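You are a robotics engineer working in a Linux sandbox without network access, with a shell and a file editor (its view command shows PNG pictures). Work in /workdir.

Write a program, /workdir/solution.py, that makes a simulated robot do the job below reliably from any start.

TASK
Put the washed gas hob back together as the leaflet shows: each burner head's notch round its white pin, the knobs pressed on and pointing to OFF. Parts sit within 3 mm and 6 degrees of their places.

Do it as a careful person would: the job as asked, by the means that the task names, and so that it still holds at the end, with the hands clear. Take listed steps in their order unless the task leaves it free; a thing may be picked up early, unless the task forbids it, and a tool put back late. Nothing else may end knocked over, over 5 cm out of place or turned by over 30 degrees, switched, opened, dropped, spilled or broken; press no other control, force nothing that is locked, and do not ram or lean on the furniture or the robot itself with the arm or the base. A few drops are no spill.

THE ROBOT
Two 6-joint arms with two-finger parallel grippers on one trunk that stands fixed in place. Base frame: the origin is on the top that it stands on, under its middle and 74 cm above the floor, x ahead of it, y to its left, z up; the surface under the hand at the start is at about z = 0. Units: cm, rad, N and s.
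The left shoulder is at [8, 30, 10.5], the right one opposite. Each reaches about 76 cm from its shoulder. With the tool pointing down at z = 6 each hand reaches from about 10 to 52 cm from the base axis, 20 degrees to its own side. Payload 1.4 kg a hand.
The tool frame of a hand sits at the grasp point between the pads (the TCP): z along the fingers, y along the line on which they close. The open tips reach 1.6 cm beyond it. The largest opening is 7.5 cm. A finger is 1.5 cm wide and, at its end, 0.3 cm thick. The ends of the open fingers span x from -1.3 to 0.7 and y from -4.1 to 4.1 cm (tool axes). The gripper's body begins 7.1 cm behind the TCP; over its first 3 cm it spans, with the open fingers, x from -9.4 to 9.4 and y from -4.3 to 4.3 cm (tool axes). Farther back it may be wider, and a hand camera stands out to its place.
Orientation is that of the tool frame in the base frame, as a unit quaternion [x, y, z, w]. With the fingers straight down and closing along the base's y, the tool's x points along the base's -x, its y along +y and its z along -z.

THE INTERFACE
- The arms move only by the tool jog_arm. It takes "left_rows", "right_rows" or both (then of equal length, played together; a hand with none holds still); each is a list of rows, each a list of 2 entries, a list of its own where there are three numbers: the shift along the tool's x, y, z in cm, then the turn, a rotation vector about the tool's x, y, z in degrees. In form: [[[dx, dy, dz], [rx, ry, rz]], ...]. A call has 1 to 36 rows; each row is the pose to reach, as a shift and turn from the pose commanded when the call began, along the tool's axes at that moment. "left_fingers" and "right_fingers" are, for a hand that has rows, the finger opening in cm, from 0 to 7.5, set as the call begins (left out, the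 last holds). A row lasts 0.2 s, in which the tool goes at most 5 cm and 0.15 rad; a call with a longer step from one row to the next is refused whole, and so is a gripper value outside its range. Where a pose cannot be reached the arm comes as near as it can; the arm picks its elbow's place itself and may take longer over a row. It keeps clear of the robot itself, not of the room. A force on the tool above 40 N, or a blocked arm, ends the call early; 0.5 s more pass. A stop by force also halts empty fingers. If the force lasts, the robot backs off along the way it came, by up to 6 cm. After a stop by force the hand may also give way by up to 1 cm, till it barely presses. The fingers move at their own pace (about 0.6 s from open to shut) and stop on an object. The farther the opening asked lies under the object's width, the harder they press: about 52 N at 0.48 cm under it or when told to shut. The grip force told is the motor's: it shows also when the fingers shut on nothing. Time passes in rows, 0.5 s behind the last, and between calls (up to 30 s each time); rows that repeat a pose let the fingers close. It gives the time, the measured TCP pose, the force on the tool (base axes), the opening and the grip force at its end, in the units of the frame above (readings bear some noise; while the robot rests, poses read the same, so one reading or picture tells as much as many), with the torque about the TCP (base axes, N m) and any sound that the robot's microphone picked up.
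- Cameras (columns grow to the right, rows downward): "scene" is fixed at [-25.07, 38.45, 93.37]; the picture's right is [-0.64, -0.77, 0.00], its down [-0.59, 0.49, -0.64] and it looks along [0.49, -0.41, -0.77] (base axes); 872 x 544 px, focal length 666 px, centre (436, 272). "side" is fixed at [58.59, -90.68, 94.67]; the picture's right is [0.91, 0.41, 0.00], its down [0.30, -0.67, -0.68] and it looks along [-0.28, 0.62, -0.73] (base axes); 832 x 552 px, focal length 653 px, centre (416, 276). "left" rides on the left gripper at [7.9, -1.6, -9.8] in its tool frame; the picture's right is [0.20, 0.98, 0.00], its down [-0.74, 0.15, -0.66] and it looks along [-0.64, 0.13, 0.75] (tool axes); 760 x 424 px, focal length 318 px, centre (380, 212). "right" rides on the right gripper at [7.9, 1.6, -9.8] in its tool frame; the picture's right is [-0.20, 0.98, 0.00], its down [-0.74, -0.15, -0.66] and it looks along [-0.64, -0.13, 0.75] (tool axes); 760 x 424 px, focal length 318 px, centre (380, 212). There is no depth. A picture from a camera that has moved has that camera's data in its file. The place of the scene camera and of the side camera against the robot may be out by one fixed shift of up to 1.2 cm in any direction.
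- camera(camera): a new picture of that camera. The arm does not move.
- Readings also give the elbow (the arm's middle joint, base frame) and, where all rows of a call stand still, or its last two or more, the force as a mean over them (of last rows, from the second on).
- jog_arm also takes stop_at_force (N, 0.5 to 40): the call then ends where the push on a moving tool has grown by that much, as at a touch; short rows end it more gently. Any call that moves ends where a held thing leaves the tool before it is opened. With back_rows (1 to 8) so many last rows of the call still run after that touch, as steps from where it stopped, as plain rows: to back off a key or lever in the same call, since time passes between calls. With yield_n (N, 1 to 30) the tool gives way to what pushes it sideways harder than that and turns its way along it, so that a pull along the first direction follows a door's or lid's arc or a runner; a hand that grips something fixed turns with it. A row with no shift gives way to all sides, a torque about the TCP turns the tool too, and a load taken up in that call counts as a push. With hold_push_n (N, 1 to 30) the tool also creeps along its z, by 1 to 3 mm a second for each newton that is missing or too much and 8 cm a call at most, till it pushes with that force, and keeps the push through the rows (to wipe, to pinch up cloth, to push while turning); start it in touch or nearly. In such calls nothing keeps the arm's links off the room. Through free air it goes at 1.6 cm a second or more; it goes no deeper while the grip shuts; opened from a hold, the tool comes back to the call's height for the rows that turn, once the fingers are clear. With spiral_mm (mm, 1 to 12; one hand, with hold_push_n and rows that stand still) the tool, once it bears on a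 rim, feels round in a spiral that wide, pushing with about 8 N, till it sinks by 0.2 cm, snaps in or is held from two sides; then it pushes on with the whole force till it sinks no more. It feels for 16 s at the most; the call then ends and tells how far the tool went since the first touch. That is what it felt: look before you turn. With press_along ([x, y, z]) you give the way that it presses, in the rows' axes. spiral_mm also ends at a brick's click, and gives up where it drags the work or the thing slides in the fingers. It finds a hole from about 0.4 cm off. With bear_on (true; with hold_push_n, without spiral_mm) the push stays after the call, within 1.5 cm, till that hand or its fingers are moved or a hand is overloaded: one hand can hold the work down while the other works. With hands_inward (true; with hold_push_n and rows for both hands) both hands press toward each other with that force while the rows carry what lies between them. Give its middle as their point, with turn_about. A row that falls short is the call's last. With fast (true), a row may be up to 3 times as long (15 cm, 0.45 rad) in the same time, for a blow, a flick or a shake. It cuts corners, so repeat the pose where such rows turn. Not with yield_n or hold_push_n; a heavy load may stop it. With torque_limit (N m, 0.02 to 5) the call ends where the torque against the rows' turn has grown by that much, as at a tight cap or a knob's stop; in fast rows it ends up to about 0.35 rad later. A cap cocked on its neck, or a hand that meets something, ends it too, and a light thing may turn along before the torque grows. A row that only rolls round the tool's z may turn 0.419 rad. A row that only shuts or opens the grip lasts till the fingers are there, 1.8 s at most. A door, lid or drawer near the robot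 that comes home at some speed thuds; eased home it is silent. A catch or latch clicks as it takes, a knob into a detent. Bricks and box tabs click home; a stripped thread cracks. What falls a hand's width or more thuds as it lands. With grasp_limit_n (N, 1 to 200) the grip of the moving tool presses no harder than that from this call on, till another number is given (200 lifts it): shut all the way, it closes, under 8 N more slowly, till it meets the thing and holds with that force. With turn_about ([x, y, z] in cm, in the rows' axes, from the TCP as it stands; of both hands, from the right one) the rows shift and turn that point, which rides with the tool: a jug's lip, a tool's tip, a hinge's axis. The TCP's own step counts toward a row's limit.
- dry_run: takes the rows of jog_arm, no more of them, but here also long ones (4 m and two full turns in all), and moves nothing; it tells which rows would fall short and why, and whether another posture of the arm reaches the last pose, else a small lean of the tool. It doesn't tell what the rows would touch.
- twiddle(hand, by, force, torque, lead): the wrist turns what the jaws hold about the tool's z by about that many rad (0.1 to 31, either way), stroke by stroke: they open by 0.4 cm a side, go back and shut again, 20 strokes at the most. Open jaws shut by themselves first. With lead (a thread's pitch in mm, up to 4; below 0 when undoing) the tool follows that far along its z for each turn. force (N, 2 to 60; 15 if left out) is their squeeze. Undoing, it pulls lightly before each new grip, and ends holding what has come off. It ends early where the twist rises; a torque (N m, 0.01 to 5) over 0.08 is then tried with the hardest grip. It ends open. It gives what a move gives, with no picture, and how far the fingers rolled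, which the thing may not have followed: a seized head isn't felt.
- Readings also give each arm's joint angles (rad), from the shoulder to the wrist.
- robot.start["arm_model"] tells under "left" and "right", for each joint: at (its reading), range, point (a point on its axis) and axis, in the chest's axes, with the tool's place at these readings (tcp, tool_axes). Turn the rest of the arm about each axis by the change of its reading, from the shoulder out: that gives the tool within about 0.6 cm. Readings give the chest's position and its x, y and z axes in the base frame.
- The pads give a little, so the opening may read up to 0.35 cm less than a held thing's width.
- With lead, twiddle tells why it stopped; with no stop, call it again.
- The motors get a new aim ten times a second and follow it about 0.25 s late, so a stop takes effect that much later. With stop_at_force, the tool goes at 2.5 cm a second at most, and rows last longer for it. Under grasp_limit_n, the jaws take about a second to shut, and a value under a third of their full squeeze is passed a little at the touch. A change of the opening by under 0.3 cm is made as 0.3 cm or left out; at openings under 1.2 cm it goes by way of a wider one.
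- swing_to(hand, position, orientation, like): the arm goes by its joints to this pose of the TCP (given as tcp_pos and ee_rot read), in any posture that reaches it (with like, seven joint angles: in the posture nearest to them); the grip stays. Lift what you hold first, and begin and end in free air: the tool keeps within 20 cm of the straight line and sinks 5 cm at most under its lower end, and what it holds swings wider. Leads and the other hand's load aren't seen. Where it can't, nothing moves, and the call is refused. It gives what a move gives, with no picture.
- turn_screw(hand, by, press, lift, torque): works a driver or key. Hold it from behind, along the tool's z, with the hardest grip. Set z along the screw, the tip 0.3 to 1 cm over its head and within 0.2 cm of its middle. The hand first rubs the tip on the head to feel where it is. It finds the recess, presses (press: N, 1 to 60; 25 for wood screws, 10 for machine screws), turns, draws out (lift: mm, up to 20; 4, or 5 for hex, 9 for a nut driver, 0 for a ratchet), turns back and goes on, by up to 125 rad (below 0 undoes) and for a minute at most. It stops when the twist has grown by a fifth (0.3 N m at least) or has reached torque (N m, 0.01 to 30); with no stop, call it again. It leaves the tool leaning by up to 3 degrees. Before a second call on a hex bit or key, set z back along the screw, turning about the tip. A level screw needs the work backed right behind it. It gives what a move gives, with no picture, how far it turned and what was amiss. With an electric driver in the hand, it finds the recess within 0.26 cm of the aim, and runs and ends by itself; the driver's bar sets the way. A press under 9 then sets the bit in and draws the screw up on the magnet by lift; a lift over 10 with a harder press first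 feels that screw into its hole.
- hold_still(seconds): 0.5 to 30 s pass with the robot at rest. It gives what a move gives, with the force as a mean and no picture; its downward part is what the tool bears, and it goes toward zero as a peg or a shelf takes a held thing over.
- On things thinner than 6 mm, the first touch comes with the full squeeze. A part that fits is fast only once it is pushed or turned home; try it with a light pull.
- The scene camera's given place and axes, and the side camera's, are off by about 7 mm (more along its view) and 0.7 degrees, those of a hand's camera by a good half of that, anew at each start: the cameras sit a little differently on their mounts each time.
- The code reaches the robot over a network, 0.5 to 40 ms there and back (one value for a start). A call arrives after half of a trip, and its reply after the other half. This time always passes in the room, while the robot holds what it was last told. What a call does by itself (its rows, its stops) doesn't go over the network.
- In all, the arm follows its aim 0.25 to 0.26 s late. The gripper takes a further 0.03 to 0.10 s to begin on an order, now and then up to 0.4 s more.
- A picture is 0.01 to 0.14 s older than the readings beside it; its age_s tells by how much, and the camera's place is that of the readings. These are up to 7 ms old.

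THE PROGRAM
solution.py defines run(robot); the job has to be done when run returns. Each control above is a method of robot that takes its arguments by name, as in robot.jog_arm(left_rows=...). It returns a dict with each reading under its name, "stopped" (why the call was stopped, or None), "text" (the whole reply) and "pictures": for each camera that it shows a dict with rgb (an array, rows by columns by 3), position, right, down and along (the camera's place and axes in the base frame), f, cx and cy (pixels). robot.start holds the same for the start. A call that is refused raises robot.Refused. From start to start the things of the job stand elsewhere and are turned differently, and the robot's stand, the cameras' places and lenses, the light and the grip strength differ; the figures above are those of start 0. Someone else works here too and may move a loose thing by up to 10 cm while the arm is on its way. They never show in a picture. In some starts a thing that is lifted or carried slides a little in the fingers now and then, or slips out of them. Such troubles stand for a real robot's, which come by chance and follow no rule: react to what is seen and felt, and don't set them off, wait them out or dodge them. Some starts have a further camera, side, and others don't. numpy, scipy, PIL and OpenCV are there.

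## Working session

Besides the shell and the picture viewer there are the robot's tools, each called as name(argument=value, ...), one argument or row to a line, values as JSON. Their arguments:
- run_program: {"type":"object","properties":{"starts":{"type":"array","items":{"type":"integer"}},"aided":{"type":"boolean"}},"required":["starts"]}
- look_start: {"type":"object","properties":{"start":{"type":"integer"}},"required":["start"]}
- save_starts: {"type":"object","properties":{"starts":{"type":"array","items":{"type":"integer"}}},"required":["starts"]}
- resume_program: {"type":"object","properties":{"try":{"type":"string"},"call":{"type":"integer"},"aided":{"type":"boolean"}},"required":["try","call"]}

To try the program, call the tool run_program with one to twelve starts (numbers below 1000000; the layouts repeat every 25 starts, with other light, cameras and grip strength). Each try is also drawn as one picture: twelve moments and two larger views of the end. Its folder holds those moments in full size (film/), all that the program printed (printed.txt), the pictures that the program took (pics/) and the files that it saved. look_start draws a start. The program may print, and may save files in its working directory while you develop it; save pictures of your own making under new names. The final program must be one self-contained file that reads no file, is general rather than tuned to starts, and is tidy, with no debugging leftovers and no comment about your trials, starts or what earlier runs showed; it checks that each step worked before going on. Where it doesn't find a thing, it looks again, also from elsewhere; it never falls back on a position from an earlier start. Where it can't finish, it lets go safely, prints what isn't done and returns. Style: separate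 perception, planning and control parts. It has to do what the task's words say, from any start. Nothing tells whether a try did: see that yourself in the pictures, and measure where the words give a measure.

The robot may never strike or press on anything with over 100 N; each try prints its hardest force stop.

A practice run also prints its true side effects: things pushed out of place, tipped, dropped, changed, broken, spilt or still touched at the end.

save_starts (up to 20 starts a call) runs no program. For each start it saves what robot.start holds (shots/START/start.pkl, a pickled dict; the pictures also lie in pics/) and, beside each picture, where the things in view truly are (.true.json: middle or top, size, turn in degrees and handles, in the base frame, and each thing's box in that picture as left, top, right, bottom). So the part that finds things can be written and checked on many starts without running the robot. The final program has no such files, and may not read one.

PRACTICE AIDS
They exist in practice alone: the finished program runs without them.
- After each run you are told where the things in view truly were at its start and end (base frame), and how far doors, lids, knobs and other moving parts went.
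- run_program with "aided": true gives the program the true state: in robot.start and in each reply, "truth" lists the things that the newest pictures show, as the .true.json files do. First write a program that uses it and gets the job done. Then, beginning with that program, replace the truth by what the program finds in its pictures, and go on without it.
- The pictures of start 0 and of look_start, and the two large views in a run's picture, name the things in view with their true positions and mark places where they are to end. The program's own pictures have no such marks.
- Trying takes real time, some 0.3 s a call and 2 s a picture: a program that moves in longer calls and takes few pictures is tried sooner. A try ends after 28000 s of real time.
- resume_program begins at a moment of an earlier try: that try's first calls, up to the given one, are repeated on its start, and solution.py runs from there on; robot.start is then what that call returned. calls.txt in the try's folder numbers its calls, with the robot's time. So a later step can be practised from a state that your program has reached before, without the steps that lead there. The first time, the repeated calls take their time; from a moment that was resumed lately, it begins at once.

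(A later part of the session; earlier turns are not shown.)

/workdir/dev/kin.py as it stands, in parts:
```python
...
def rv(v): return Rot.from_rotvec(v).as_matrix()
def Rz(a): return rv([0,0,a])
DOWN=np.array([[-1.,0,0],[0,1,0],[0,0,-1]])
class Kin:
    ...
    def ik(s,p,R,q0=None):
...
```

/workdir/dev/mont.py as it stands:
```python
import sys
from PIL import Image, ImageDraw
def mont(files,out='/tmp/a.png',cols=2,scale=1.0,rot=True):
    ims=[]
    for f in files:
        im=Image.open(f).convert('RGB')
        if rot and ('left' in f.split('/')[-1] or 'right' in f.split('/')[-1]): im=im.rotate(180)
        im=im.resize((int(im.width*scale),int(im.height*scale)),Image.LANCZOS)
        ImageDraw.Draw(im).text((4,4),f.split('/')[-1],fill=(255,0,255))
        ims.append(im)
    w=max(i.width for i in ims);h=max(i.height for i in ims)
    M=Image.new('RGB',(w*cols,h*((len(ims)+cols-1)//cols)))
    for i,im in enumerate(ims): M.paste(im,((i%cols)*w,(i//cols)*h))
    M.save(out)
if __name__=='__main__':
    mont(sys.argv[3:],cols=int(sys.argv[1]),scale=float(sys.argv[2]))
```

View /tmp/a.png

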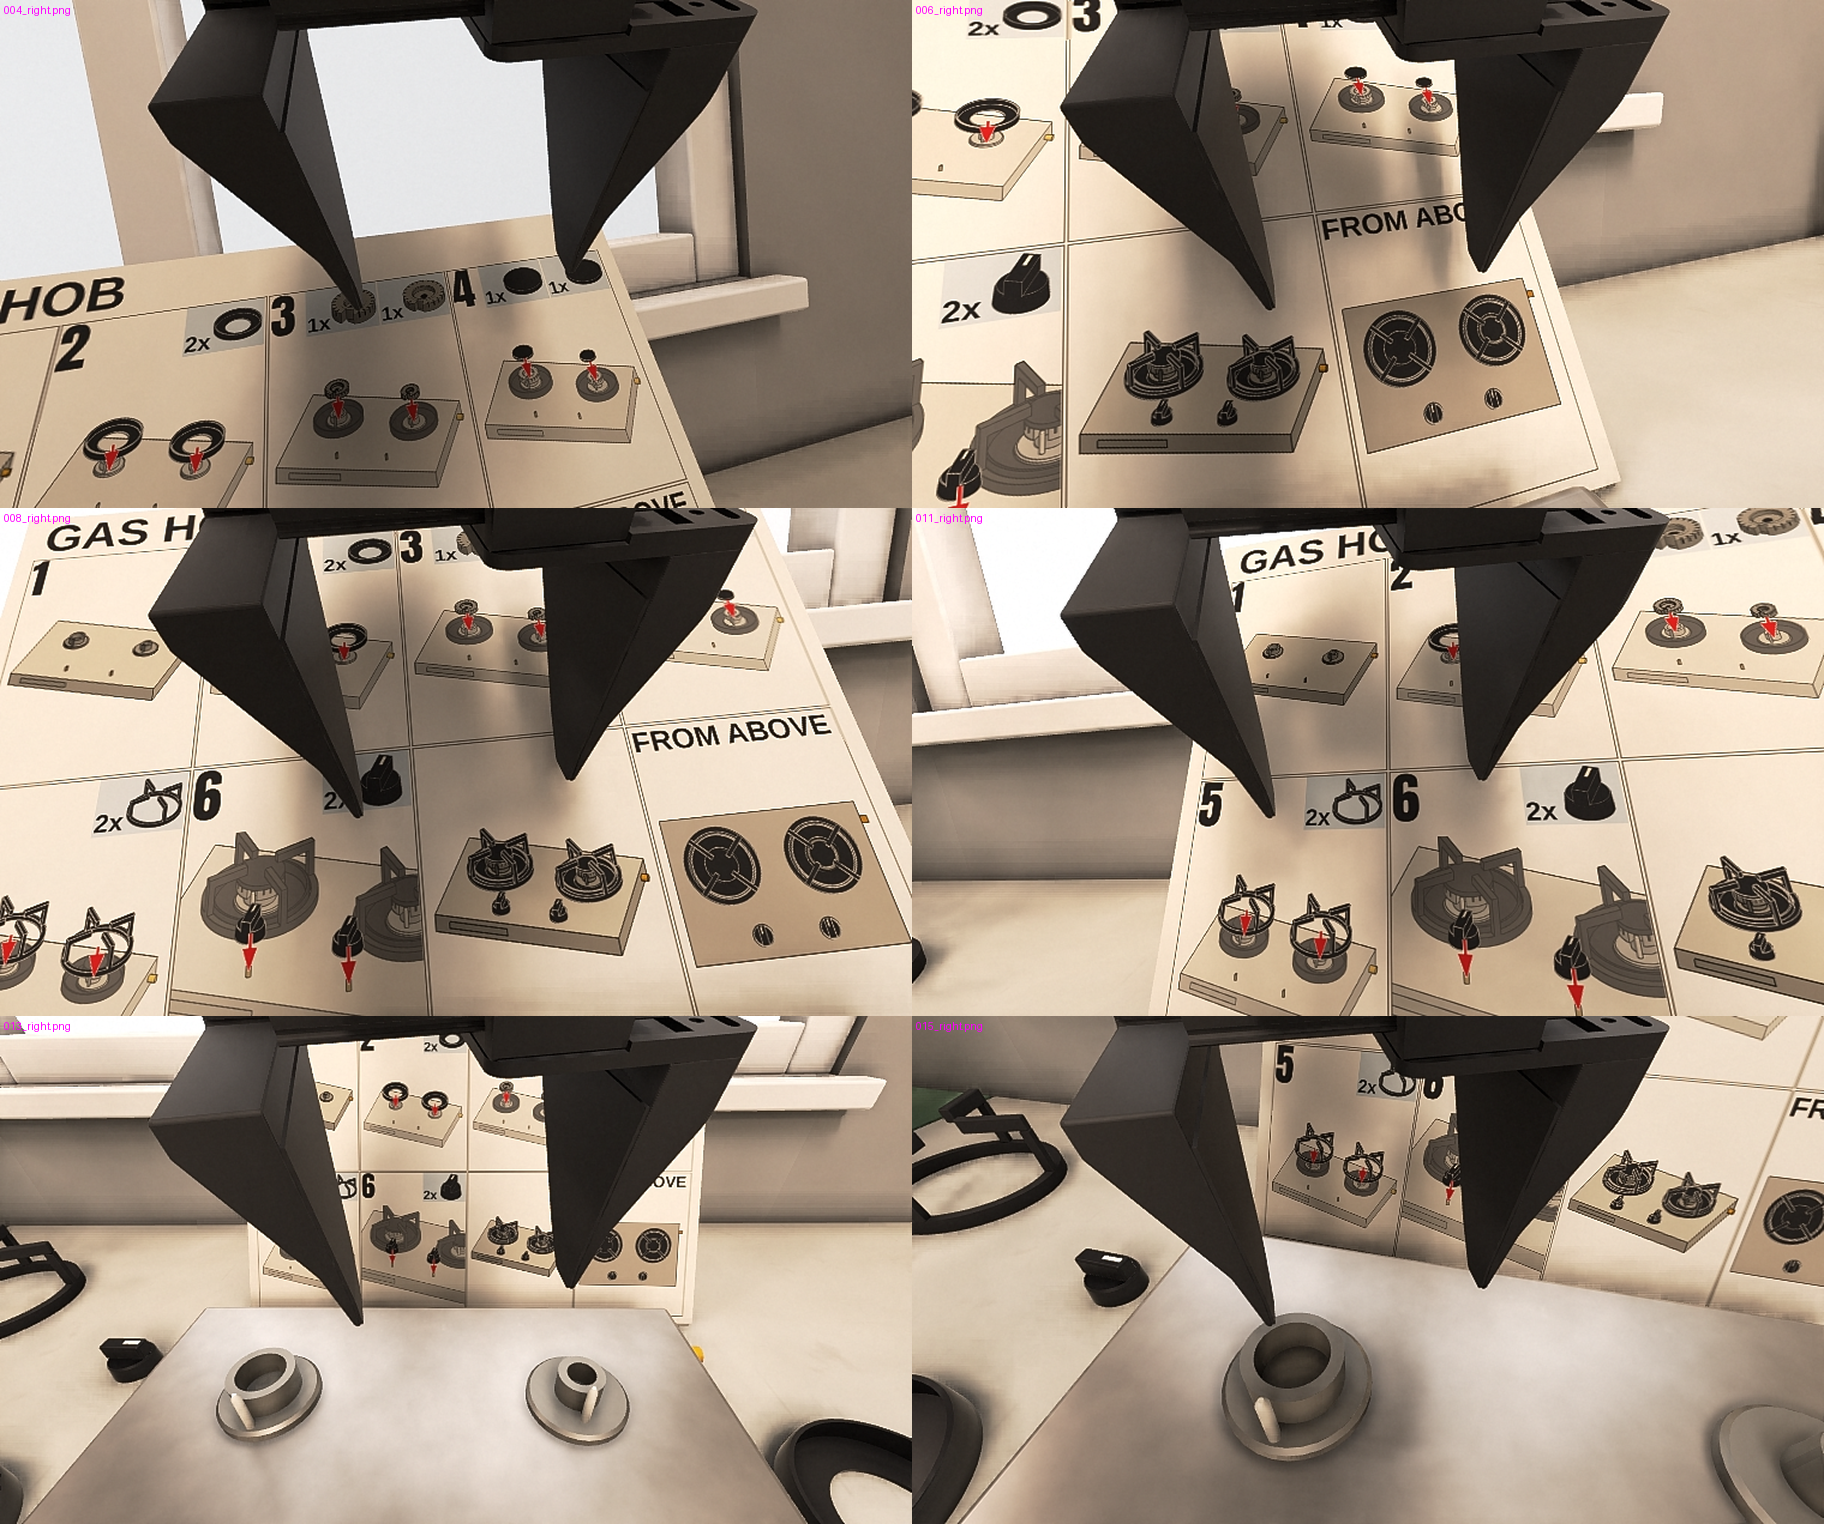

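```bash
cd /workdir; p=runs/003_start0/pics; python3 dev/mont.py 2 1.2 $p/017_right.png $p/019_right.png $p/024_right.png $p/026_right.png $p/028_right.png $p/031_right.png $p/033_right.png $p/037_left.png
```

```text
(no output)
```

View /tmp/a.png

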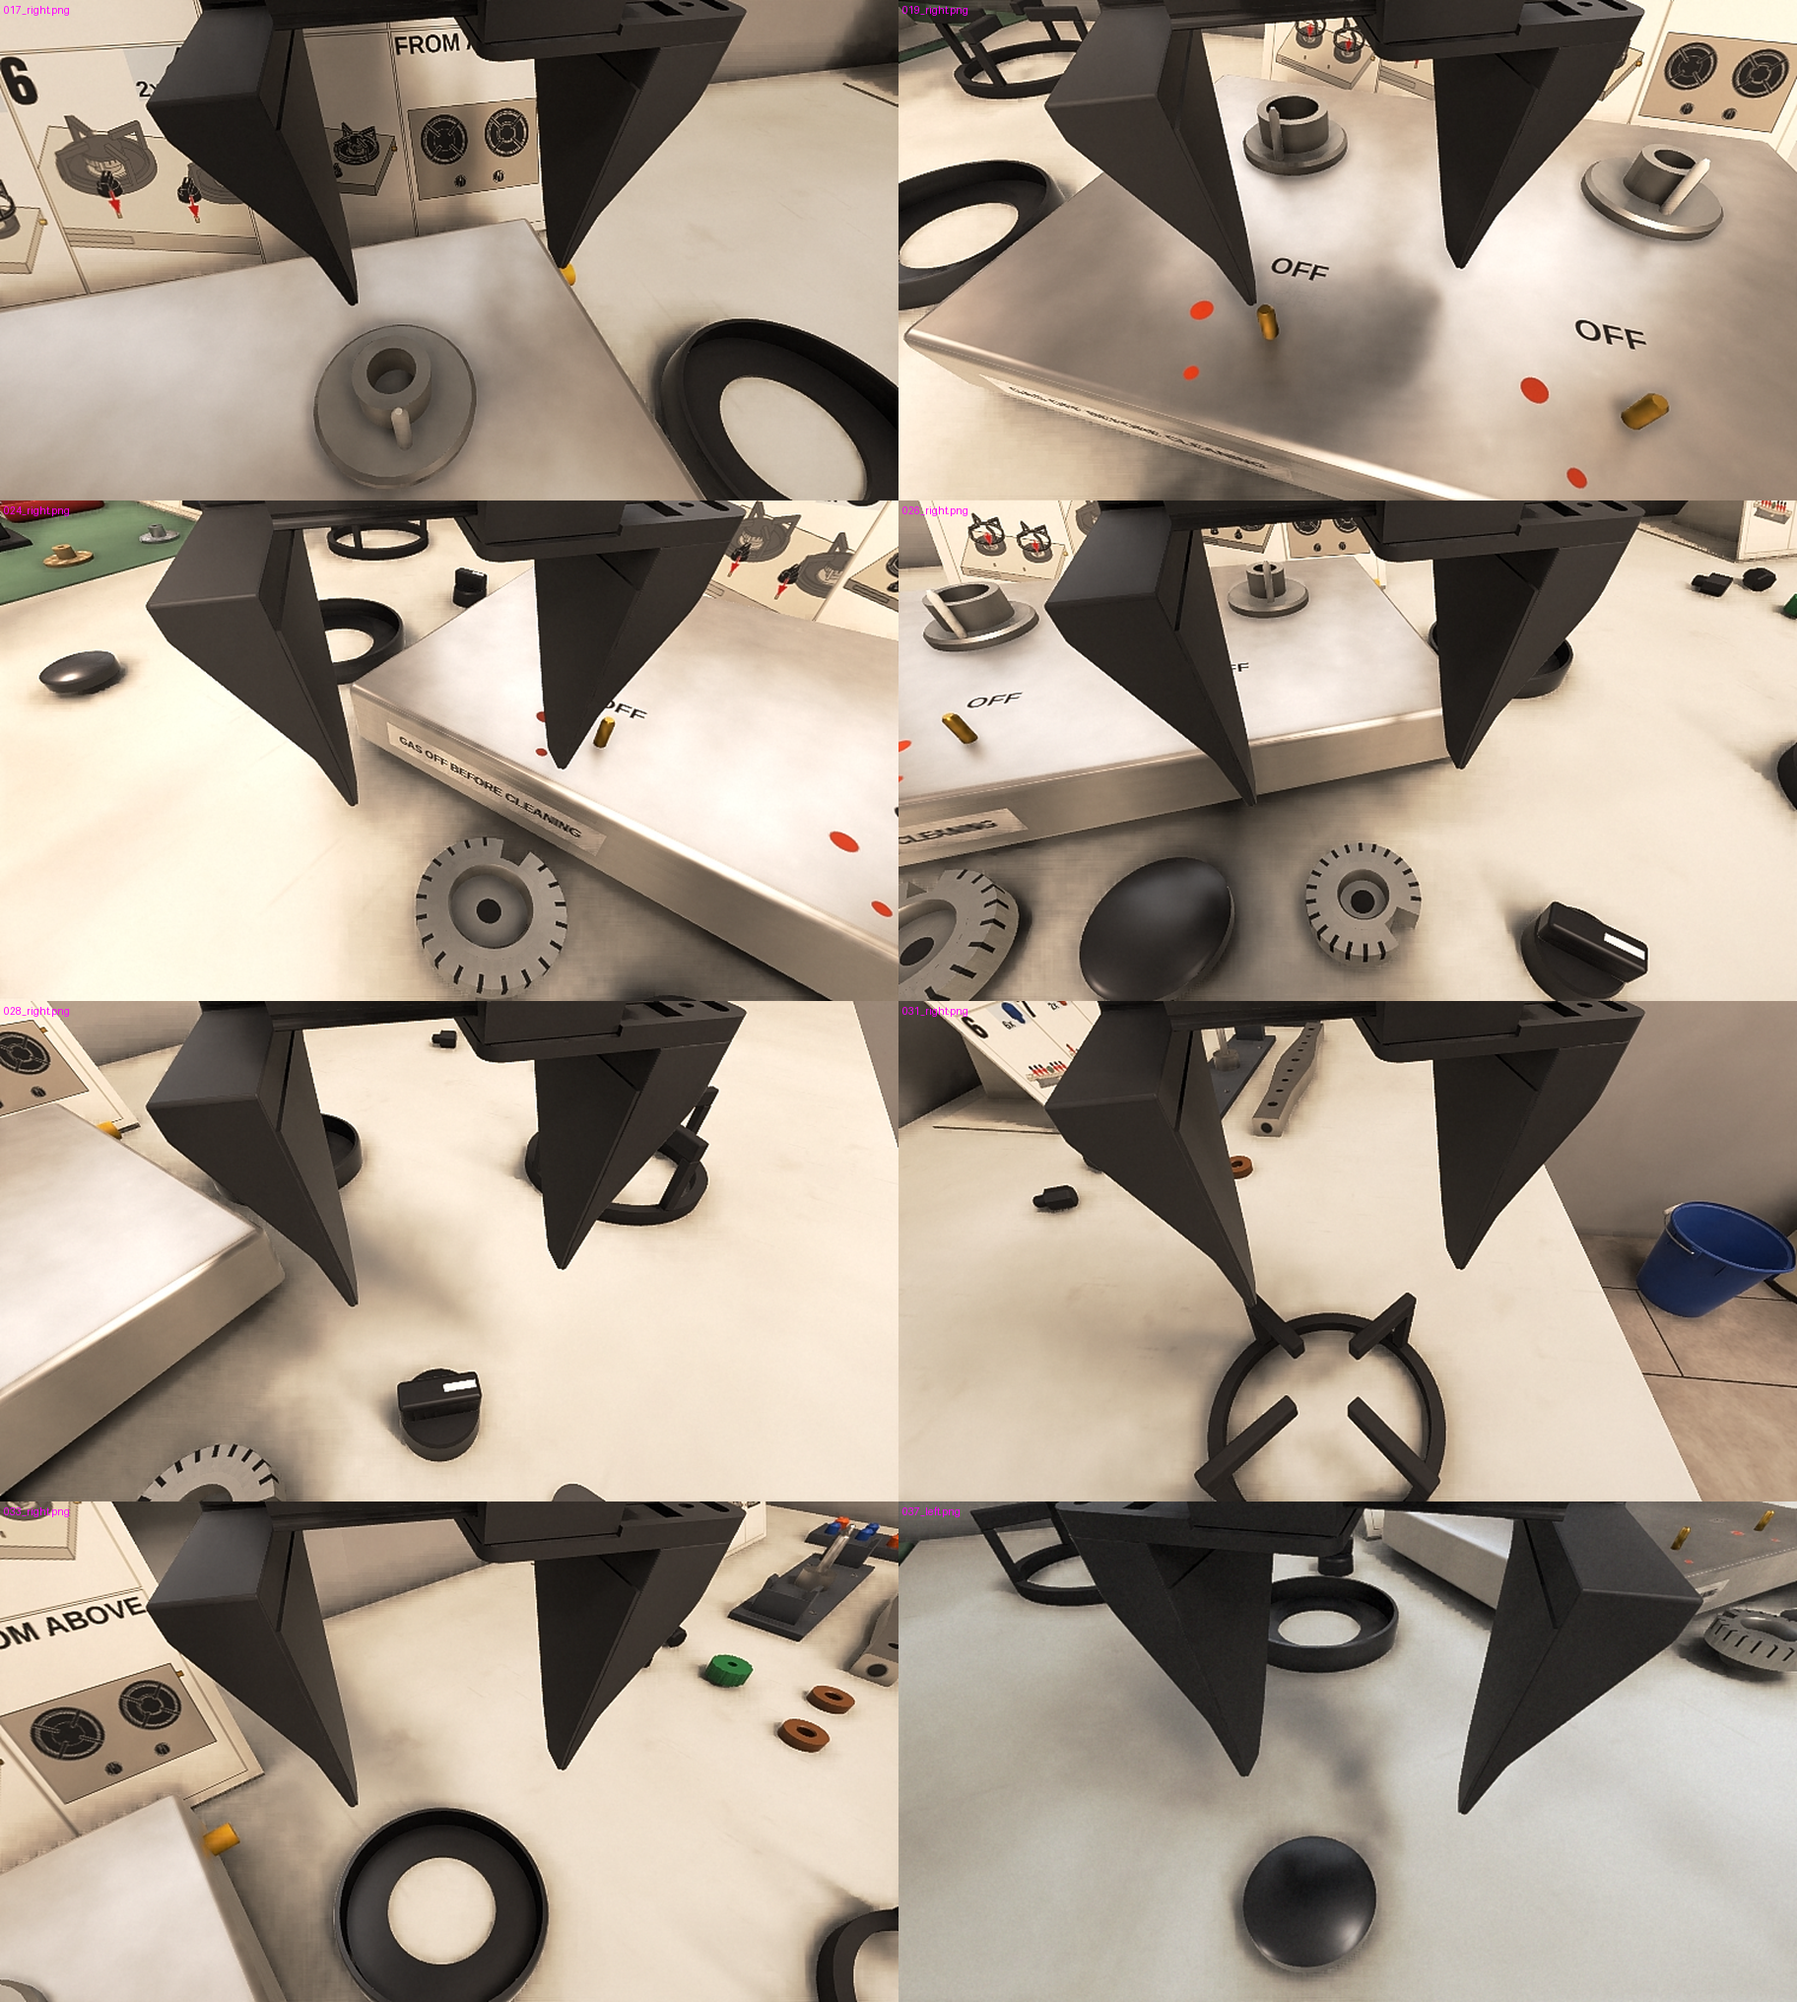

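```bash
cd /workdir; ls runs/003_start0/film; python3 -c "
from PIL import Image
im=Image.open('runs/003_start0/film.png'); print(im.size)
w,h=im.size
im.crop((0,h-560,w,h)).save('/tmp/a.png')"
```

```text
00_0s.png
01_5s.png
02_5s.png
03_11s.png
04_11s.png
05_16s.png
06_16s.png
07_21s.png
08_21s.png
09_23s.png
10_23s.png
11_23s.png
(1280, 1000)
```

View /tmp/a.png

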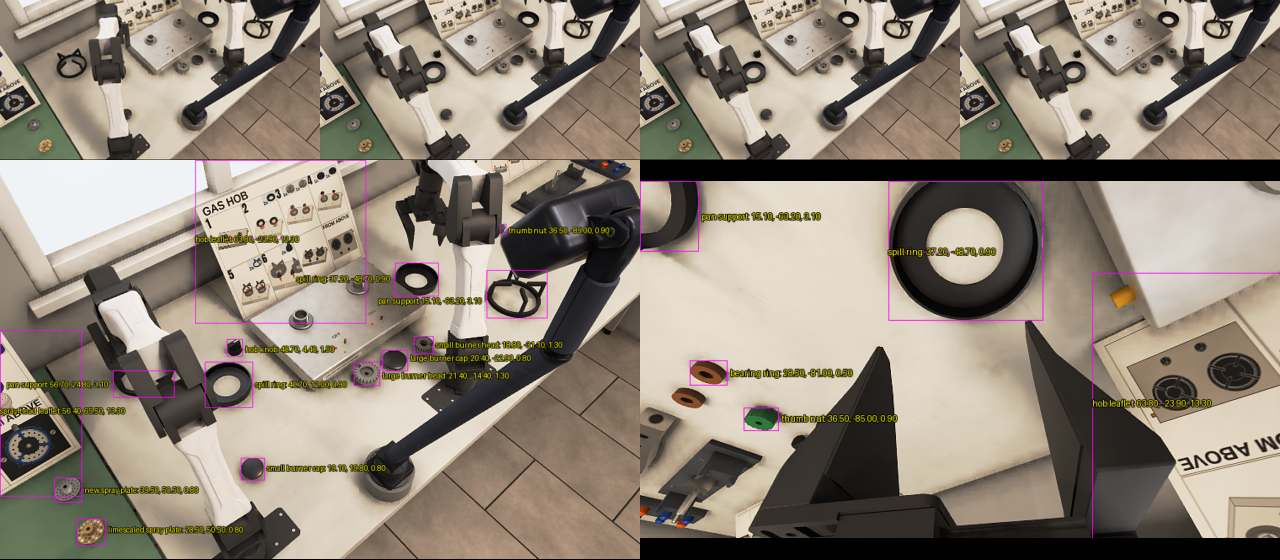

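```bash
cd /workdir/dev; cat > g1.py <<'EOF'
import pickle,numpy as np,cv2,itertools
def dots(p):
    a=p['rgb'].astype(np.float32)
    red=(a[...,0]-np.maximum(a[...,1],a[...,2]))/(a[...,0]+20)
    m=((red>0.35)&(a[...,1]-a[...,2]<0.3*a[...,0])).astype(np.uint8)
    n,l,st,c=cv2.connectedComponentsWithStats(m)
    return [(c[i],st[i,4]) for i in range(1,n) if 2<=st[i,4]<90]
def ray(p,u):
    d=p['along']+p['right']*(u[0]+.5-p['cx'])/p['f']+p['down']*(u[1]+.5-p['cy'])/p['f']; return d/np.linalg.norm(d)
for s in range(25):
    d=pickle.load(open(f'../shots/{s}/start.pkl','rb'))['pictures']
    A,B=d['scene'],d['side']; out=[]
    for (u,a),(v,b) in itertools.product(dots(A),dots(B)):
        r1,r2=ray(A,u),ray(B,v)
        t=np.linalg.lstsq(np.c_[r1,-r2],B['position']-A['position'],rcond=None)[0]
        p1=A['position']+t[0]*r1;p2=B['position']+t[1]*r2
        if np.linalg.norm(p1-p2)<2.5 and 0<p1[2]<8 and a>8 and b>8 and p1[0]<45: out.append(((p1+p2)/2).round(1).tolist())
    print(s,out[:3])
d=pickle.load(open(f'../shots/8/start.pkl','rb'))['pictures']
def ortho(p,z,x0,x1,y0,y1,k):
    X,Y=np.meshgrid(x1-np.arange(int((x1-x0)*k))/k,y1-np.arange(int((y1-y0)*k))/k,indexing='ij')
    D=np.stack([X,Y,z+0*X],-1)-p['position']
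    w=D@p['along']
    return cv2.remap(p['rgb'],(D@p['right']/w*p['f']+p['cx']-.5).astype(np.float32),(D@p['down']/w*p['f']+p['cy']-.5).astype(np.float32),cv2.INTER_CUBIC)
cv2.imwrite('/tmp/a.png',ortho(d['scene'],4,22,56,-46,-2,20)[...,::-1])
EOF
python3 g1.py
```

```text
0 [[30.3, -25.1, 7.1], [30.2, -13.1, 7.0]]
1 []
2 []
3 []
4 []
5 []
6 []
7 []
8 []
9 []
10 [[31.3, -14.5, 1.9]]
11 []
12 [[37.7, -128.7, 8.1]]
13 []
14 []
15 []
16 []
17 []
18 []
19 []
20 [[41.2, -136.6, 8.1]]
21 [[35.1, -142.0, 2.9]]
22 []
23 []
24 []
```

View /tmp/a.png

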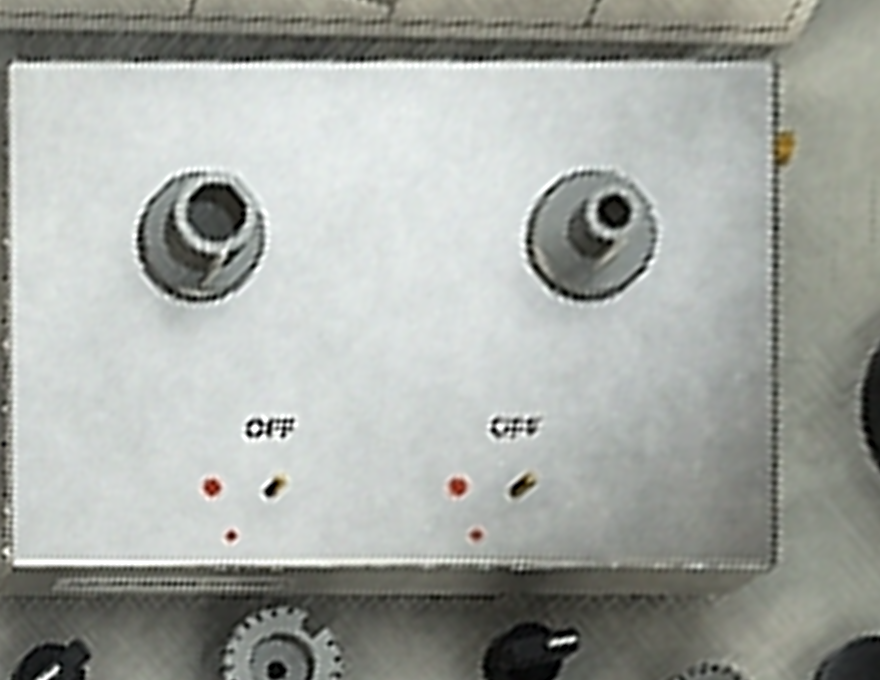

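```bash
cd /workdir/dev; cat > p1_geom.py <<'EOF'
import numpy as np
import cv2
from scipy.spatial import ConvexHull
from scipy.spatial.transform import Rotation

# ======================================================================================
# Geometry: poses are 4x4 matrices, lengths are in cm
# ======================================================================================

UP = np.array([0.0, 0.0, 1.0])
rad = np.radians


def pose(position=(0, 0, 0), rotation=None):
    T = np.eye(4)
    T[:3, 3] = position
    if rotation is not None:
        T[:3, :3] = rotation
    return T


def turn(vector):
    return cv2.Rodrigues(np.asarray(vector, float))[0]


def turn_vector(R):
    return Rotation.from_matrix(R[:3, :3]).as_rotvec()


def flat(x, y, z=0.0, yaw=0.0):
    """An upright pose."""
    return pose((x, y, z), turn((0, 0, yaw)))


def inv(T):
    return pose(-T[:3, :3].T @ T[:3, 3], T[:3, :3].T)


def apply(T, points):
    return np.asarray(points, float) @ T[:3, :3].T + T[:3, 3]


def shifted(T, shift):
    return pose(T[:3, 3] + shift, T[:3, :3])


def yaw_of(T):
    return np.arctan2(T[1, 0] - T[0, 1], T[0, 0] + T[1, 1])


def tilt_of(T):
    return np.arccos(np.clip(T[2, 2], -1, 1))


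def wrap(angle, period=2 * np.pi):
    return (angle + period / 2) % period - period / 2


def norm(v):
    return np.linalg.norm(v, axis=-1)


def unit(v):
    return v / (norm(v)[..., None] + 1e-12)


def twist(T):
    return np.r_[T[:3, 3], turn_vector(T)]


def from_twist(v):
    return pose(v[:3], turn(v[3:]))


class Tube:
    """An upright cylinder, hollow if it has an inner radius."""

    def __init__(self, radius, z0, z1, inner=0.0, at=(0.0, 0.0)):
        self.radius, self.z0, self.z1, self.inner, self.at = radius, z0, z1, inner, np.array(at, float)

    def entry(self, origin, rays, shrink):
        """Ray parameter at which each ray enters the solid (inf where it misses)."""
        o, d = origin[:2] - self.at, rays[:, :2]
        a, b = (d * d).sum(1) + 1e-12, d @ o

        def span(r):
            square = b * b - a * (o @ o - r * r)
            root = np.sqrt(np.maximum(square, 0))
            return (-b - root) / a, (-b + root) / a, square > 0

        dz = np.where(np.abs(rays[:, 2]) < 1e-9, 1e-9, rays[:, 2])
        ta, tb = (self.z0 + shrink - origin[2]) / dz, (self.z1 - shrink - origin[2]) / dz
        near, far, hit = span(self.radius - shrink)
        near = np.maximum(np.maximum(near, np.minimum(ta, tb)), 0)
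        far = np.minimum(far, np.maximum(ta, tb))
        if self.inner:
            near_in, far_in, hit_in = span(self.inner + shrink)
            near = np.where(hit_in & (near >= near_in) & (near < far_in), far_in, near)
        return np.where(hit & (near < far), near, np.inf)


class Block:
    """The convex hull of some corners."""

    def __init__(self, corners):
        self.corners = np.asarray(corners, float)
        self.planes = np.unique(ConvexHull(self.corners).equations.round(5), axis=0)

    @classmethod
    def box(cls, xs, ys, zs, T=np.eye(4)):
        return cls(apply(T, [(x, y, z) for x in xs for y in ys for z in zs]))

    def entry(self, origin, rays, shrink):
        rate = rays @ self.planes[:, :3].T
        rate = np.where(np.abs(rate) < 1e-9, 1e-9, rate)
        t = -(self.planes[:, :3] @ origin + self.planes[:, 3] + shrink) / rate
        near = np.maximum(np.where(rate < 0, t, -np.inf).max(1), 0)
        far = np.where(rate > 0, t, np.inf).min(1)
        return np.where(near < far, near, np.inf)


class Shape:
    """A rigid thing: the solids it is made of and samples of the edges that show in a picture.

    Each sample has a point, a tangent, a direction towards its brighter side (or zero) and a tag.
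    """

    def __init__(self, dark=False):
        self.dark = dark
        self.solids, self.limbs, self.tags = [], [], []
        self.samples = np.zeros((0, 10))

    def _tag(self, tag):
        if tag not in self.tags:
            self.tags.append(tag)
        return self.tags.index(tag)

    def _add(self, points, tangents, bright, tag):
        rows = np.c_[points, tangents, bright, np.full(len(points), self._tag(tag))]
        self.samples = np.r_[self.samples, rows]

    def circle(self, radius, z, count, at=(0, 0), bright=0, tag="outline", gap=0.0):
        """bright: +1 if brighter outside, -1 if inside; gap: half the angle left out round +x."""
        a = gap + (np.arange(count) + 0.5) / count * 2 * (np.pi - gap)
        out = np.c_[np.cos(a), np.sin(a), 0 * a]
        self._add(radius * out + (*at, z), np.cross(UP, out), bright * out, tag)

    def line(self, a, b, count, bright=(0, 0, 0), tag="outline", T=np.eye(4)):
        a, b = apply(T, [a, b])
        s = (np.arange(count)[:, None] + 0.5) / count
        self._add(a + s * (b - a), np.tile(unit(b - a), (count, 1)), np.tile(T[:3, :3] @ bright, (count, 1)), tag)

    def limb(self, radius, z0, z1, count, at=(0, 0), bright=0, tag="outline"):
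        """The two lines along which an upright cylinder turns away from the viewer."""
        self.limbs.append((radius, z0, z1, count, np.array(at, float), bright, self._tag(tag)))

    def edges(self, eye):
        rows = [self.samples]
        for radius, z0, z1, count, at, bright, tag in self.limbs:
            d = eye[:2] - at
            z = z0 + (np.arange(count) + 0.5) / count * (z1 - z0)
            for sign in (-1, 1):
                a = np.arctan2(d[1], d[0]) + sign * np.arccos(min(1.0, radius / (norm(d) + 1e-9)))
                out = np.array([np.cos(a), np.sin(a), 0])
                row = np.tile(np.r_[at + radius * out[:2], 0, UP, bright * out, tag], (count, 1))
                row[:, 2] = z
                rows.append(row)
        return np.concatenate(rows)

    def entry(self, T, origin, rays, shrink=0.03):
        origin, rays = apply(inv(T), origin), rays @ T[:3, :3]
        return np.min([solid.entry(origin, rays, shrink) for solid in self.solids], axis=0)


EOF
cat > dv.py <<'EOF'
import json,pickle,glob,sys,os
from p1_geom import *
def loadpic(path):
    d=json.load(open(path.replace('.png','.json')))
    d={k:(np.array(v) if isinstance(v,list) else v) for k,v in d.items()}
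    d['rgb']=cv2.imread(path)[...,::-1].copy(); return d
def crops(items,out='/tmp/a.png',cols=3):
    w=max(i.shape[1] for i in items);h=max(i.shape[0] for i in items)
    M=np.zeros((h*((len(items)+cols-1)//cols),w*cols,3),np.uint8)
    for i,im in enumerate(items): M[(i//cols)*h:(i//cols)*h+im.shape[0],(i%cols)*w:(i%cols)*w+im.shape[1]]=im
    cv2.imwrite(out,M[...,::-1])
def zoom(rgb,u,v,r,k=4,gamma=1.0,rot=True):
    if rot: rgb=rgb[::-1,::-1]
    p=cv2.copyMakeBorder(np.ascontiguousarray(rgb),r,r,r,r,cv2.BORDER_CONSTANT)
    c=cv2.resize(p[v:v+2*r,u:u+2*r],None,fx=k,fy=k,interpolation=cv2.INTER_CUBIC)
    return (255*(c/255.)**gamma).astype(np.uint8)
EOF
python3 - <<'EOF'
from dv import *
P='../runs/003_start0/pics/'
g=lambda n:loadpic(P+n+'.png')['rgb']
crops([zoom(g('019_right'),335,110,50,4),zoom(g('019_right'),312,272,25,8),zoom(g('019_right'),630,347,25,8),
 zoom(g('026_right'),572,375,66,3,0.5),zoom(g('024_right'),68,145,40,5,0.6),zoom(g('037_left'),710,110,50,4,0.7),
 zoom(g('015_right'),60,130,100,2,0.5),zoom(g('037_left'),362,105,66,3,0.5)],cols=4)
EOF
```

```text
(no output)
```

View /tmp/a.png

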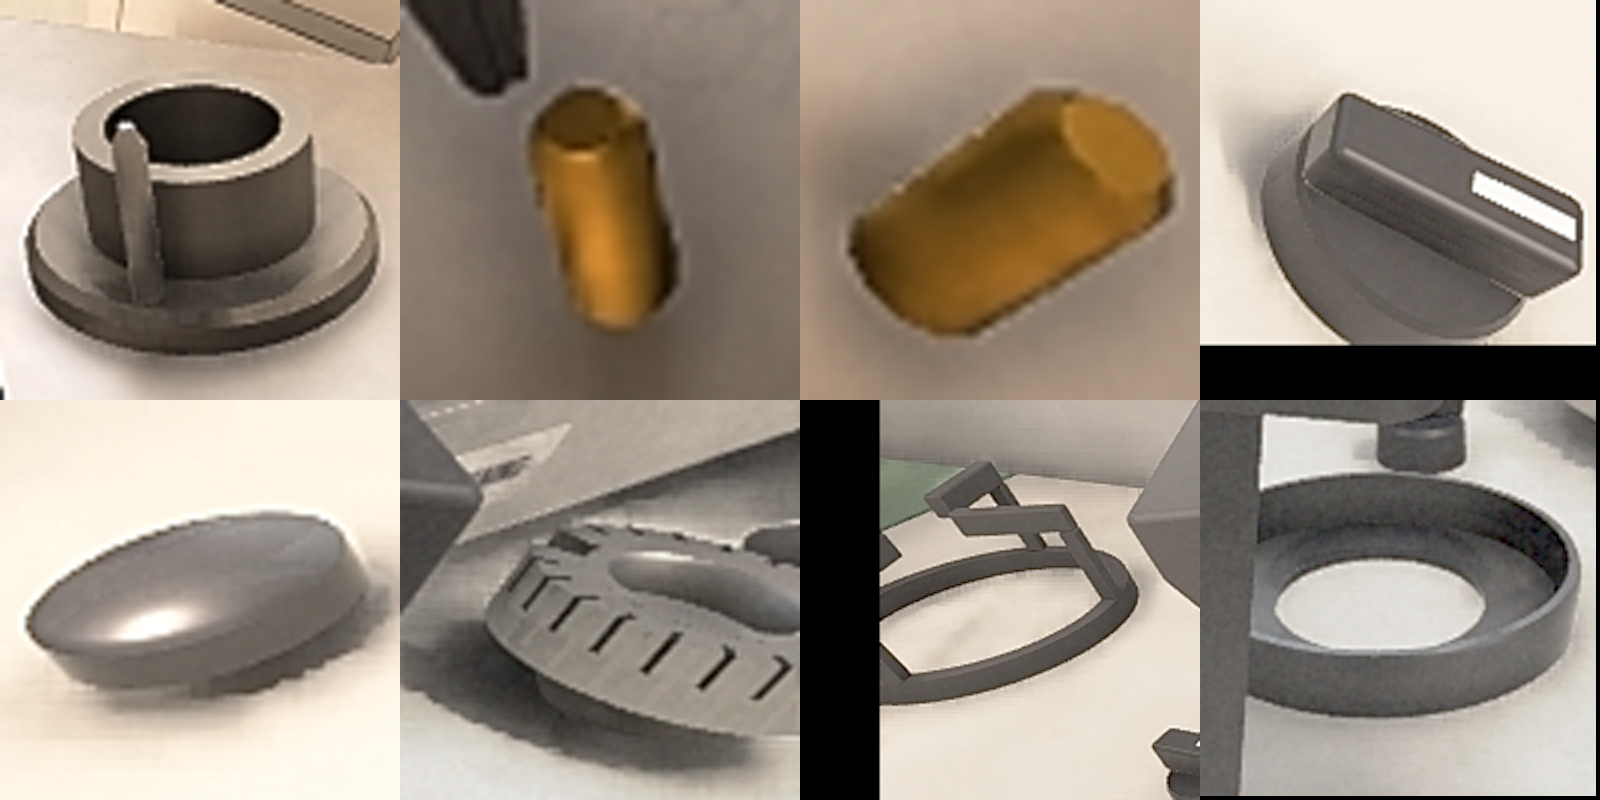

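```bash
cd /workdir/dev; cat > p3_fit.py <<'EOF'
# ======================================================================================
# Perception: fitting shapes to pictures
# ======================================================================================


class View:
    """One picture. Poses called `seen` are in its camera's frame (right, down, along)."""

    def __init__(self, picture):
        self.rgb = np.asarray(picture["rgb"], np.float32)
        self.grey = 0.5 * (self.rgb[..., 1] + self.rgb[..., 2])
        self.f = float(picture["f"])
        self.centre = np.array([picture["cx"], picture["cy"]], float) - 0.5
        axes = np.c_[picture["right"], picture["down"], picture["along"]]
        self.told = pose(picture["position"], Rotation.from_matrix(axes).as_matrix())
        self.size = np.array(self.grey.shape[::-1])
        self.blockers = []

    def pixels(self, points):
        return self.f * points[..., :2] / np.maximum(points[..., 2:], 1e-3) + self.centre

    def rays(self, pixels):
        return np.c_[(pixels - self.centre) / self.f, np.ones(len(pixels))]

    def inside(self, pixels, margin=2):
        return np.all((pixels > margin) & (pixels < self.size - 1 - margin), axis=-1)

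    def read(self, pixels, image=None):
        grid = np.asarray(pixels, np.float32).reshape(len(pixels), -1, 2)
        image = self.grey if image is None else image
        values = cv2.remap(image, grid, None, cv2.INTER_LINEAR, borderMode=cv2.BORDER_REPLICATE)
        return values.reshape(pixels.shape[:-1] + image.shape[2:])

    def in_sight(self, points, others=()):
        """Which of these points are in the picture and hidden by nothing that is known."""
        clear = (points[:, 2] > 1) & self.inside(self.pixels(points))
        for shape, seen in list(self.blockers) + list(others):
            if clear.any():
                clear[clear] = shape.entry(seen, np.zeros(3), points[clear]) > 0.999
        return clear


class Edges:
    """The edge samples of a shape that a view should show."""

    def __init__(self, view, shape, seen, others=(), tags=None):
        rows = shape.edges(inv(seen)[:3, 3])
        index = np.arange(len(rows))
        if tags is not None:
            index = index[np.isin(rows[:, 9], [i for i, tag in enumerate(shape.tags) if tag in tags])]
        points = apply(seen, rows[index, :3])
        index = index[shape.entry(seen, np.zeros(3), points) > 0.999]
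        self.view, self.shape = view, shape
        self._take(rows, index, seen)
        if shape.dark and len(index):
            covered = [np.isfinite(shape.entry(seen, np.zeros(3), view.rays(self.at + s * self.normal), 0.0))
                       for s in (-2.0, 2.0)]
            outline = self.sign == 0
            sign = np.where(outline, covered[0].astype(int) - covered[1], self.sign)
            rows[index, 6:9] = (sign * self.turned)[:, None] * np.cross(rows[index, 3:6], self.sight)
            index = index[sign != 0]
            self._take(rows, index, seen)
        self.total = len(index)
        points = apply(seen, self.points)
        clear = view.in_sight(points, others)
        for s in (-2.5, 2.5):
            beside = view.rays(self.at + s * self.normal) * points[:, 2:]
            clear &= view.in_sight(beside, others)
        self._take(rows, index[clear], seen)

    def _take(self, rows, index, seen):
        self.index, self.points, self.tag = index, rows[index, :3], rows[index, 9].astype(int)
        tangents, bright = rows[index, 3:6], rows[index, 6:9]
        self.at = self.project(seen)
        along = unit(self.view.pixels(apply(seen, self.points + 0.01 * tangents)) - self.at)
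        self.normal = np.c_[along[:, 1], -along[:, 0]]
        self.sight = unit(self.points - inv(seen)[:3, 3])

        def side(direction):
            moved = self.view.pixels(apply(seen, self.points + 0.01 * direction)) - self.at
            return np.sign((moved * self.normal).sum(1).round(6))

        self.sign, self.turned = side(bright), side(np.cross(tangents, self.sight))

    def project(self, seen):
        return self.view.pixels(apply(seen, self.points))

    def measure(self, reach):
        """Finds for each sample the likeliest edge within `reach` pixels along its normal."""
        count = len(self.at)
        self.found, self.strength = self.at.copy(), np.zeros(count)
        if not count:
            return self
        steps = np.arange(-reach - 1.5, reach + 1.6, 0.5)
        tangent = np.c_[-self.normal[:, 1], self.normal[:, 0]]
        line = self.at[:, None] + steps[:, None] * self.normal[:, None]
        profile = sum(self.view.read(line + s * tangent[:, None]) for s in (-1.2, -0.4, 0.4, 1.2)) / 4
        low, high, steps = profile[:, :-4], profile[:, 4:], steps[2:-2]
        slope = (high - low + profile[:, 3:-1] - profile[:, 1:-3]) / 2
        level = (high + low).mean(1, keepdims=True) / 2 + 30
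        slope = np.where(self.sign[:, None] == 0, np.abs(slope), slope * self.sign[:, None]) / level
        left, mid, right = slope[:, :-2], slope[:, 1:-1], slope[:, 2:]
        peak = (mid >= left) & (mid > right) & (mid > 0.02)
        merit = peak * np.sqrt(np.abs(mid)) * np.exp(-0.5 * (steps[1:-1] / reach) ** 2)
        row, best = np.arange(count), merit.argmax(1)
        a, b, c = left[row, best], mid[row, best], right[row, best]
        offset = steps[1:-1][best] + 0.25 * np.clip((a - c) / (a - 2 * b + c - 1e-9), -1, 1)
        self.found = self.at + offset[:, None] * self.normal
        self.strength = peak[row, best] * np.clip(b / 0.12, 0, 1)
        return self

    def misfit(self, seen):
        return ((self.project(seen) - self.found) * self.normal).sum(1)

    def agreement(self, tolerance=1.0):
        """Per sample, from 0 to 1: how well an edge lies where it should."""
        error = ((self.at - self.found) * self.normal).sum(1)
        return self.strength * np.exp(-0.5 * (error / tolerance) ** 2)


class Target:
    """A shape in a view, whose pose there is a function of the unknowns of a fit."""

    def __init__(self, view, shape, seen, others=None, tags=None):
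        self.view, self.shape, self.seen, self.tags = view, shape, seen, tags
        self.others = others or (lambda x: ())

    def edges(self, x):
        return Edges(self.view, self.shape, self.seen(x), self.others(x), self.tags)


class Fit:
    """Adjusts unknowns, each zero give or take its `spread`, till the targets' edges lie on the pictures'."""

    NOISE = 0.7

    def __init__(self, targets, spread, start=None, reaches=(6, 4, 3, 2, 2)):
        prior = np.diag(1 / np.asarray(spread, float) ** 2)
        x = np.zeros(len(prior)) if start is None else np.array(start, float)
        info = prior
        for reach in reaches:
            edges = [target.edges(x).measure(reach) for target in targets]
            for scale in (reach / 2, reach / 3, reach / 4):
                info, pull = prior.copy(), prior @ x
                for target, e in zip(targets, edges):
                    error = e.misfit(target.seen(x))
                    slopes = np.array([e.misfit(target.seen(x + h)) - error for h in 1e-4 * np.eye(len(x))]) / 1e-4
                    weight = e.strength / (1 + (error / scale) ** 2) ** 2 / max(self.NOISE, reach / 3) ** 2
                    info += (slopes * weight) @ slopes.T
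                    pull += (slopes * weight) @ error
                x = x - np.linalg.solve(info, pull)
        self.x, self.covariance = x, np.linalg.inv(info)
        self.edges = [target.edges(x).measure(2) for target in targets]
        agreement = np.concatenate([e.agreement() for e in self.edges])
        self.count = len(agreement)
        self.shown = self.count / max(1, sum(e.total for e in self.edges))
        self.score = agreement.sum() / (self.count + 3)


def best_shift(edges, reach, slack=2.5):
    """The shift in the picture, of up to `reach` pixels, that lays the most samples on edges like theirs."""
    view, reach = edges.view, int(reach)
    smooth = cv2.GaussianBlur(view.grey, (0, 0), 1.0)
    level = cv2.blur(view.grey, (9, 9)) + 30
    gx, gy = (cv2.Sobel(smooth, cv2.CV_32F, *d, ksize=3) / (4 * level) for d in ((1, 0), (0, 1)))
    size = np.hypot(gx, gy) + 1e-6
    total = np.zeros((2 * reach + 1,) * 2, np.float32)
    heading = np.arctan2(edges.normal[:, 1], edges.normal[:, 0]) + np.pi * (edges.sign < 0)
    sector = np.round(heading / (np.pi / 8)).astype(int) % np.where(edges.sign == 0, 8, 16) + 16 * (edges.sign == 0)
    spot = cv2.getStructuringElement(cv2.MORPH_ELLIPSE, (2 * int(slack) + 1,) * 2)
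    for k in np.unique(sector):
        facing = (gx * np.cos(k * np.pi / 8) + gy * np.sin(k * np.pi / 8)) / size
        facing = np.abs(facing) if k >= 16 else np.maximum(facing, 0)
        layer = cv2.dilate((facing ** 8 * np.minimum(size / 0.12, 1)).astype(np.float32), spot)
        layer = np.pad(cv2.GaussianBlur(layer, (0, 0), slack / 2), reach)
        for u, v in np.round(edges.at[sector == k]).astype(int):
            total += layer[v:v + 2 * reach + 1, u:u + 2 * reach + 1]
    v, u = np.mgrid[-reach:reach + 1, -reach:reach + 1]
    total *= 1 - 0.15 * (u * u + v * v) / reach ** 2
    best = total.argmax()
    return np.array([u.flat[best], v.flat[best]], float)


EOF
cat > ex2.py <<'EOF'
import pickle
def quat(R): return Rot.from_matrix(R).as_quat().tolist()
def run(robot):
    K={s:Kin(robot.start,s) for s in('left','right')}
    log=[]; n=[0]
    def pic(side,r,name):
        p=robot.camera(camera=side)
        log.append(dict(name=name,side=side,reading={k:v for k,v in r.items() if k not in('pictures','text','truth')},pic=p['pictures'][side],truth=p.get('truth')))
    def view(side,name,target,dist,tilt,roll=0,ang=22,lat=0):
        k=K[side]; target=np.array(target,float)
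        d=target-k.pt[0]; az=np.arctan2(d[1],d[0])
        R=Rz(az)@rv([0,-np.radians(tilt),0])@rv([np.radians(lat),0,0])@DOWN@Rz(np.radians(roll))
        a=np.radians(ang)
        p=target-R@(np.array([7.9,0,-9.8])+dist*np.array([-np.sin(a),0,np.cos(a)]))
        q,e=k.ik(p,R)
        if e>0.1 or p[2]<4.5: print('skip',name,p.round(1),e); return
        try:
            r=robot.swing_to(hand=side,position=p.tolist(),orientation=quat(R))
            r=robot.hold_still(seconds=0.5)
            if r['stopped']: print(name,r['stopped'])
            pic(side,r,name)
        except robot.Refused as ex: print('refused',name,ex)
    T={}
    for t in robot.start['truth']: T.setdefault(t['name'],[]).append(t['centre'])
    print(T)
    # hob
    for tg,dist,tilt,roll,ang in [([43,-15,7],16,0,0,27),([43,-15,7],17,20,50,27),([43,-15,7],17,20,-60,27),([43,-24,6],21,20,0,27),([43,-33,7],16,0,0,27),([43,-33,7],17,20,60,27),([43,-33,7],17,20,-60,27),
        ([43,-24,6],20,15,100,25),([43,-24,6],20,15,-100,25),([36,-24,5],24,10,0,27),([33,-24,5],18,0,0,27),([31,-18,5],16,5,40,27),([31,-30,5],16,5,-40,27),([31,-24,5],17,25,0,27),([34,-24,5],22,10,80,27),([34,-24,5],22,10,-80,27)]:
        view('right','hob',tg,dist,tilt,roll,ang)
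    def around(side,name,c,d):
        for dist,tilt,roll in [(d+2,0,0),(d+1,10,70),(d+1,10,-70),(d+3,20,0),(d+8,40,0)]:
            view(side,name,c,dist,tilt,roll,22)
    view('right','via',[25,-30,5],20,10)
    around('right','head_l',[21.4,-14.4,2],16)
    around('right','cap_l',[20.4,-22.9,1],16)
    around('right','head_s',[18.8,-31.1,2],16)
    around('right','knob',[14.9,-38.9,2],16)
    around('right','support',[15.1,-63.2,4],20)
    around('right','ring',[37.2,-48.7,1],19)
    around('left','cap_s',[19.1,19.8,1],15)
    for side,y in(('left',25),('right',-60)):
        r=robot.swing_to(hand=side,position=[33,y,6],orientation=quat(DOWN))
        for w in [7.5,6,4.5,3,1.5,0]:
            r=robot.jog_arm(**{side+'_rows':[[[0,0,0],[0,0,0]]]*5,side+'_fingers':w})
            pic(side,r,'fingers')
    # friction
    fl=[]
    side='right'
    for P0 in ([43,-50,9],[28,-55,8]):
        r=robot.swing_to(hand=side,position=P0,orientation=quat(DOWN)); C=np.array(P0,float)
        def step(d,rows=1):
            nonlocal C
            d=np.array(d,float); C=C+d
            r=robot.jog_arm(right_rows=[[(DOWN.T@d*(i+1)/rows).tolist(),[0,0,0]] for i in range(rows)])
            fl.append((C.copy(),{k:v for k,v in r.items() if k not in('pictures','text','truth')}))
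        step([0,0,0]);step([0,0,0],5)
        for ax in np.eye(3):
            for s,n_ in((1,6),(-1,12),(1,6)):
                for i in range(n_): step(ax*s*0.25)
    pickle.dump((log,fl),open('log.pkl','wb'))
EOF
cat kin.py ex2.py > ../solution.py
```

```text
(no output)
```

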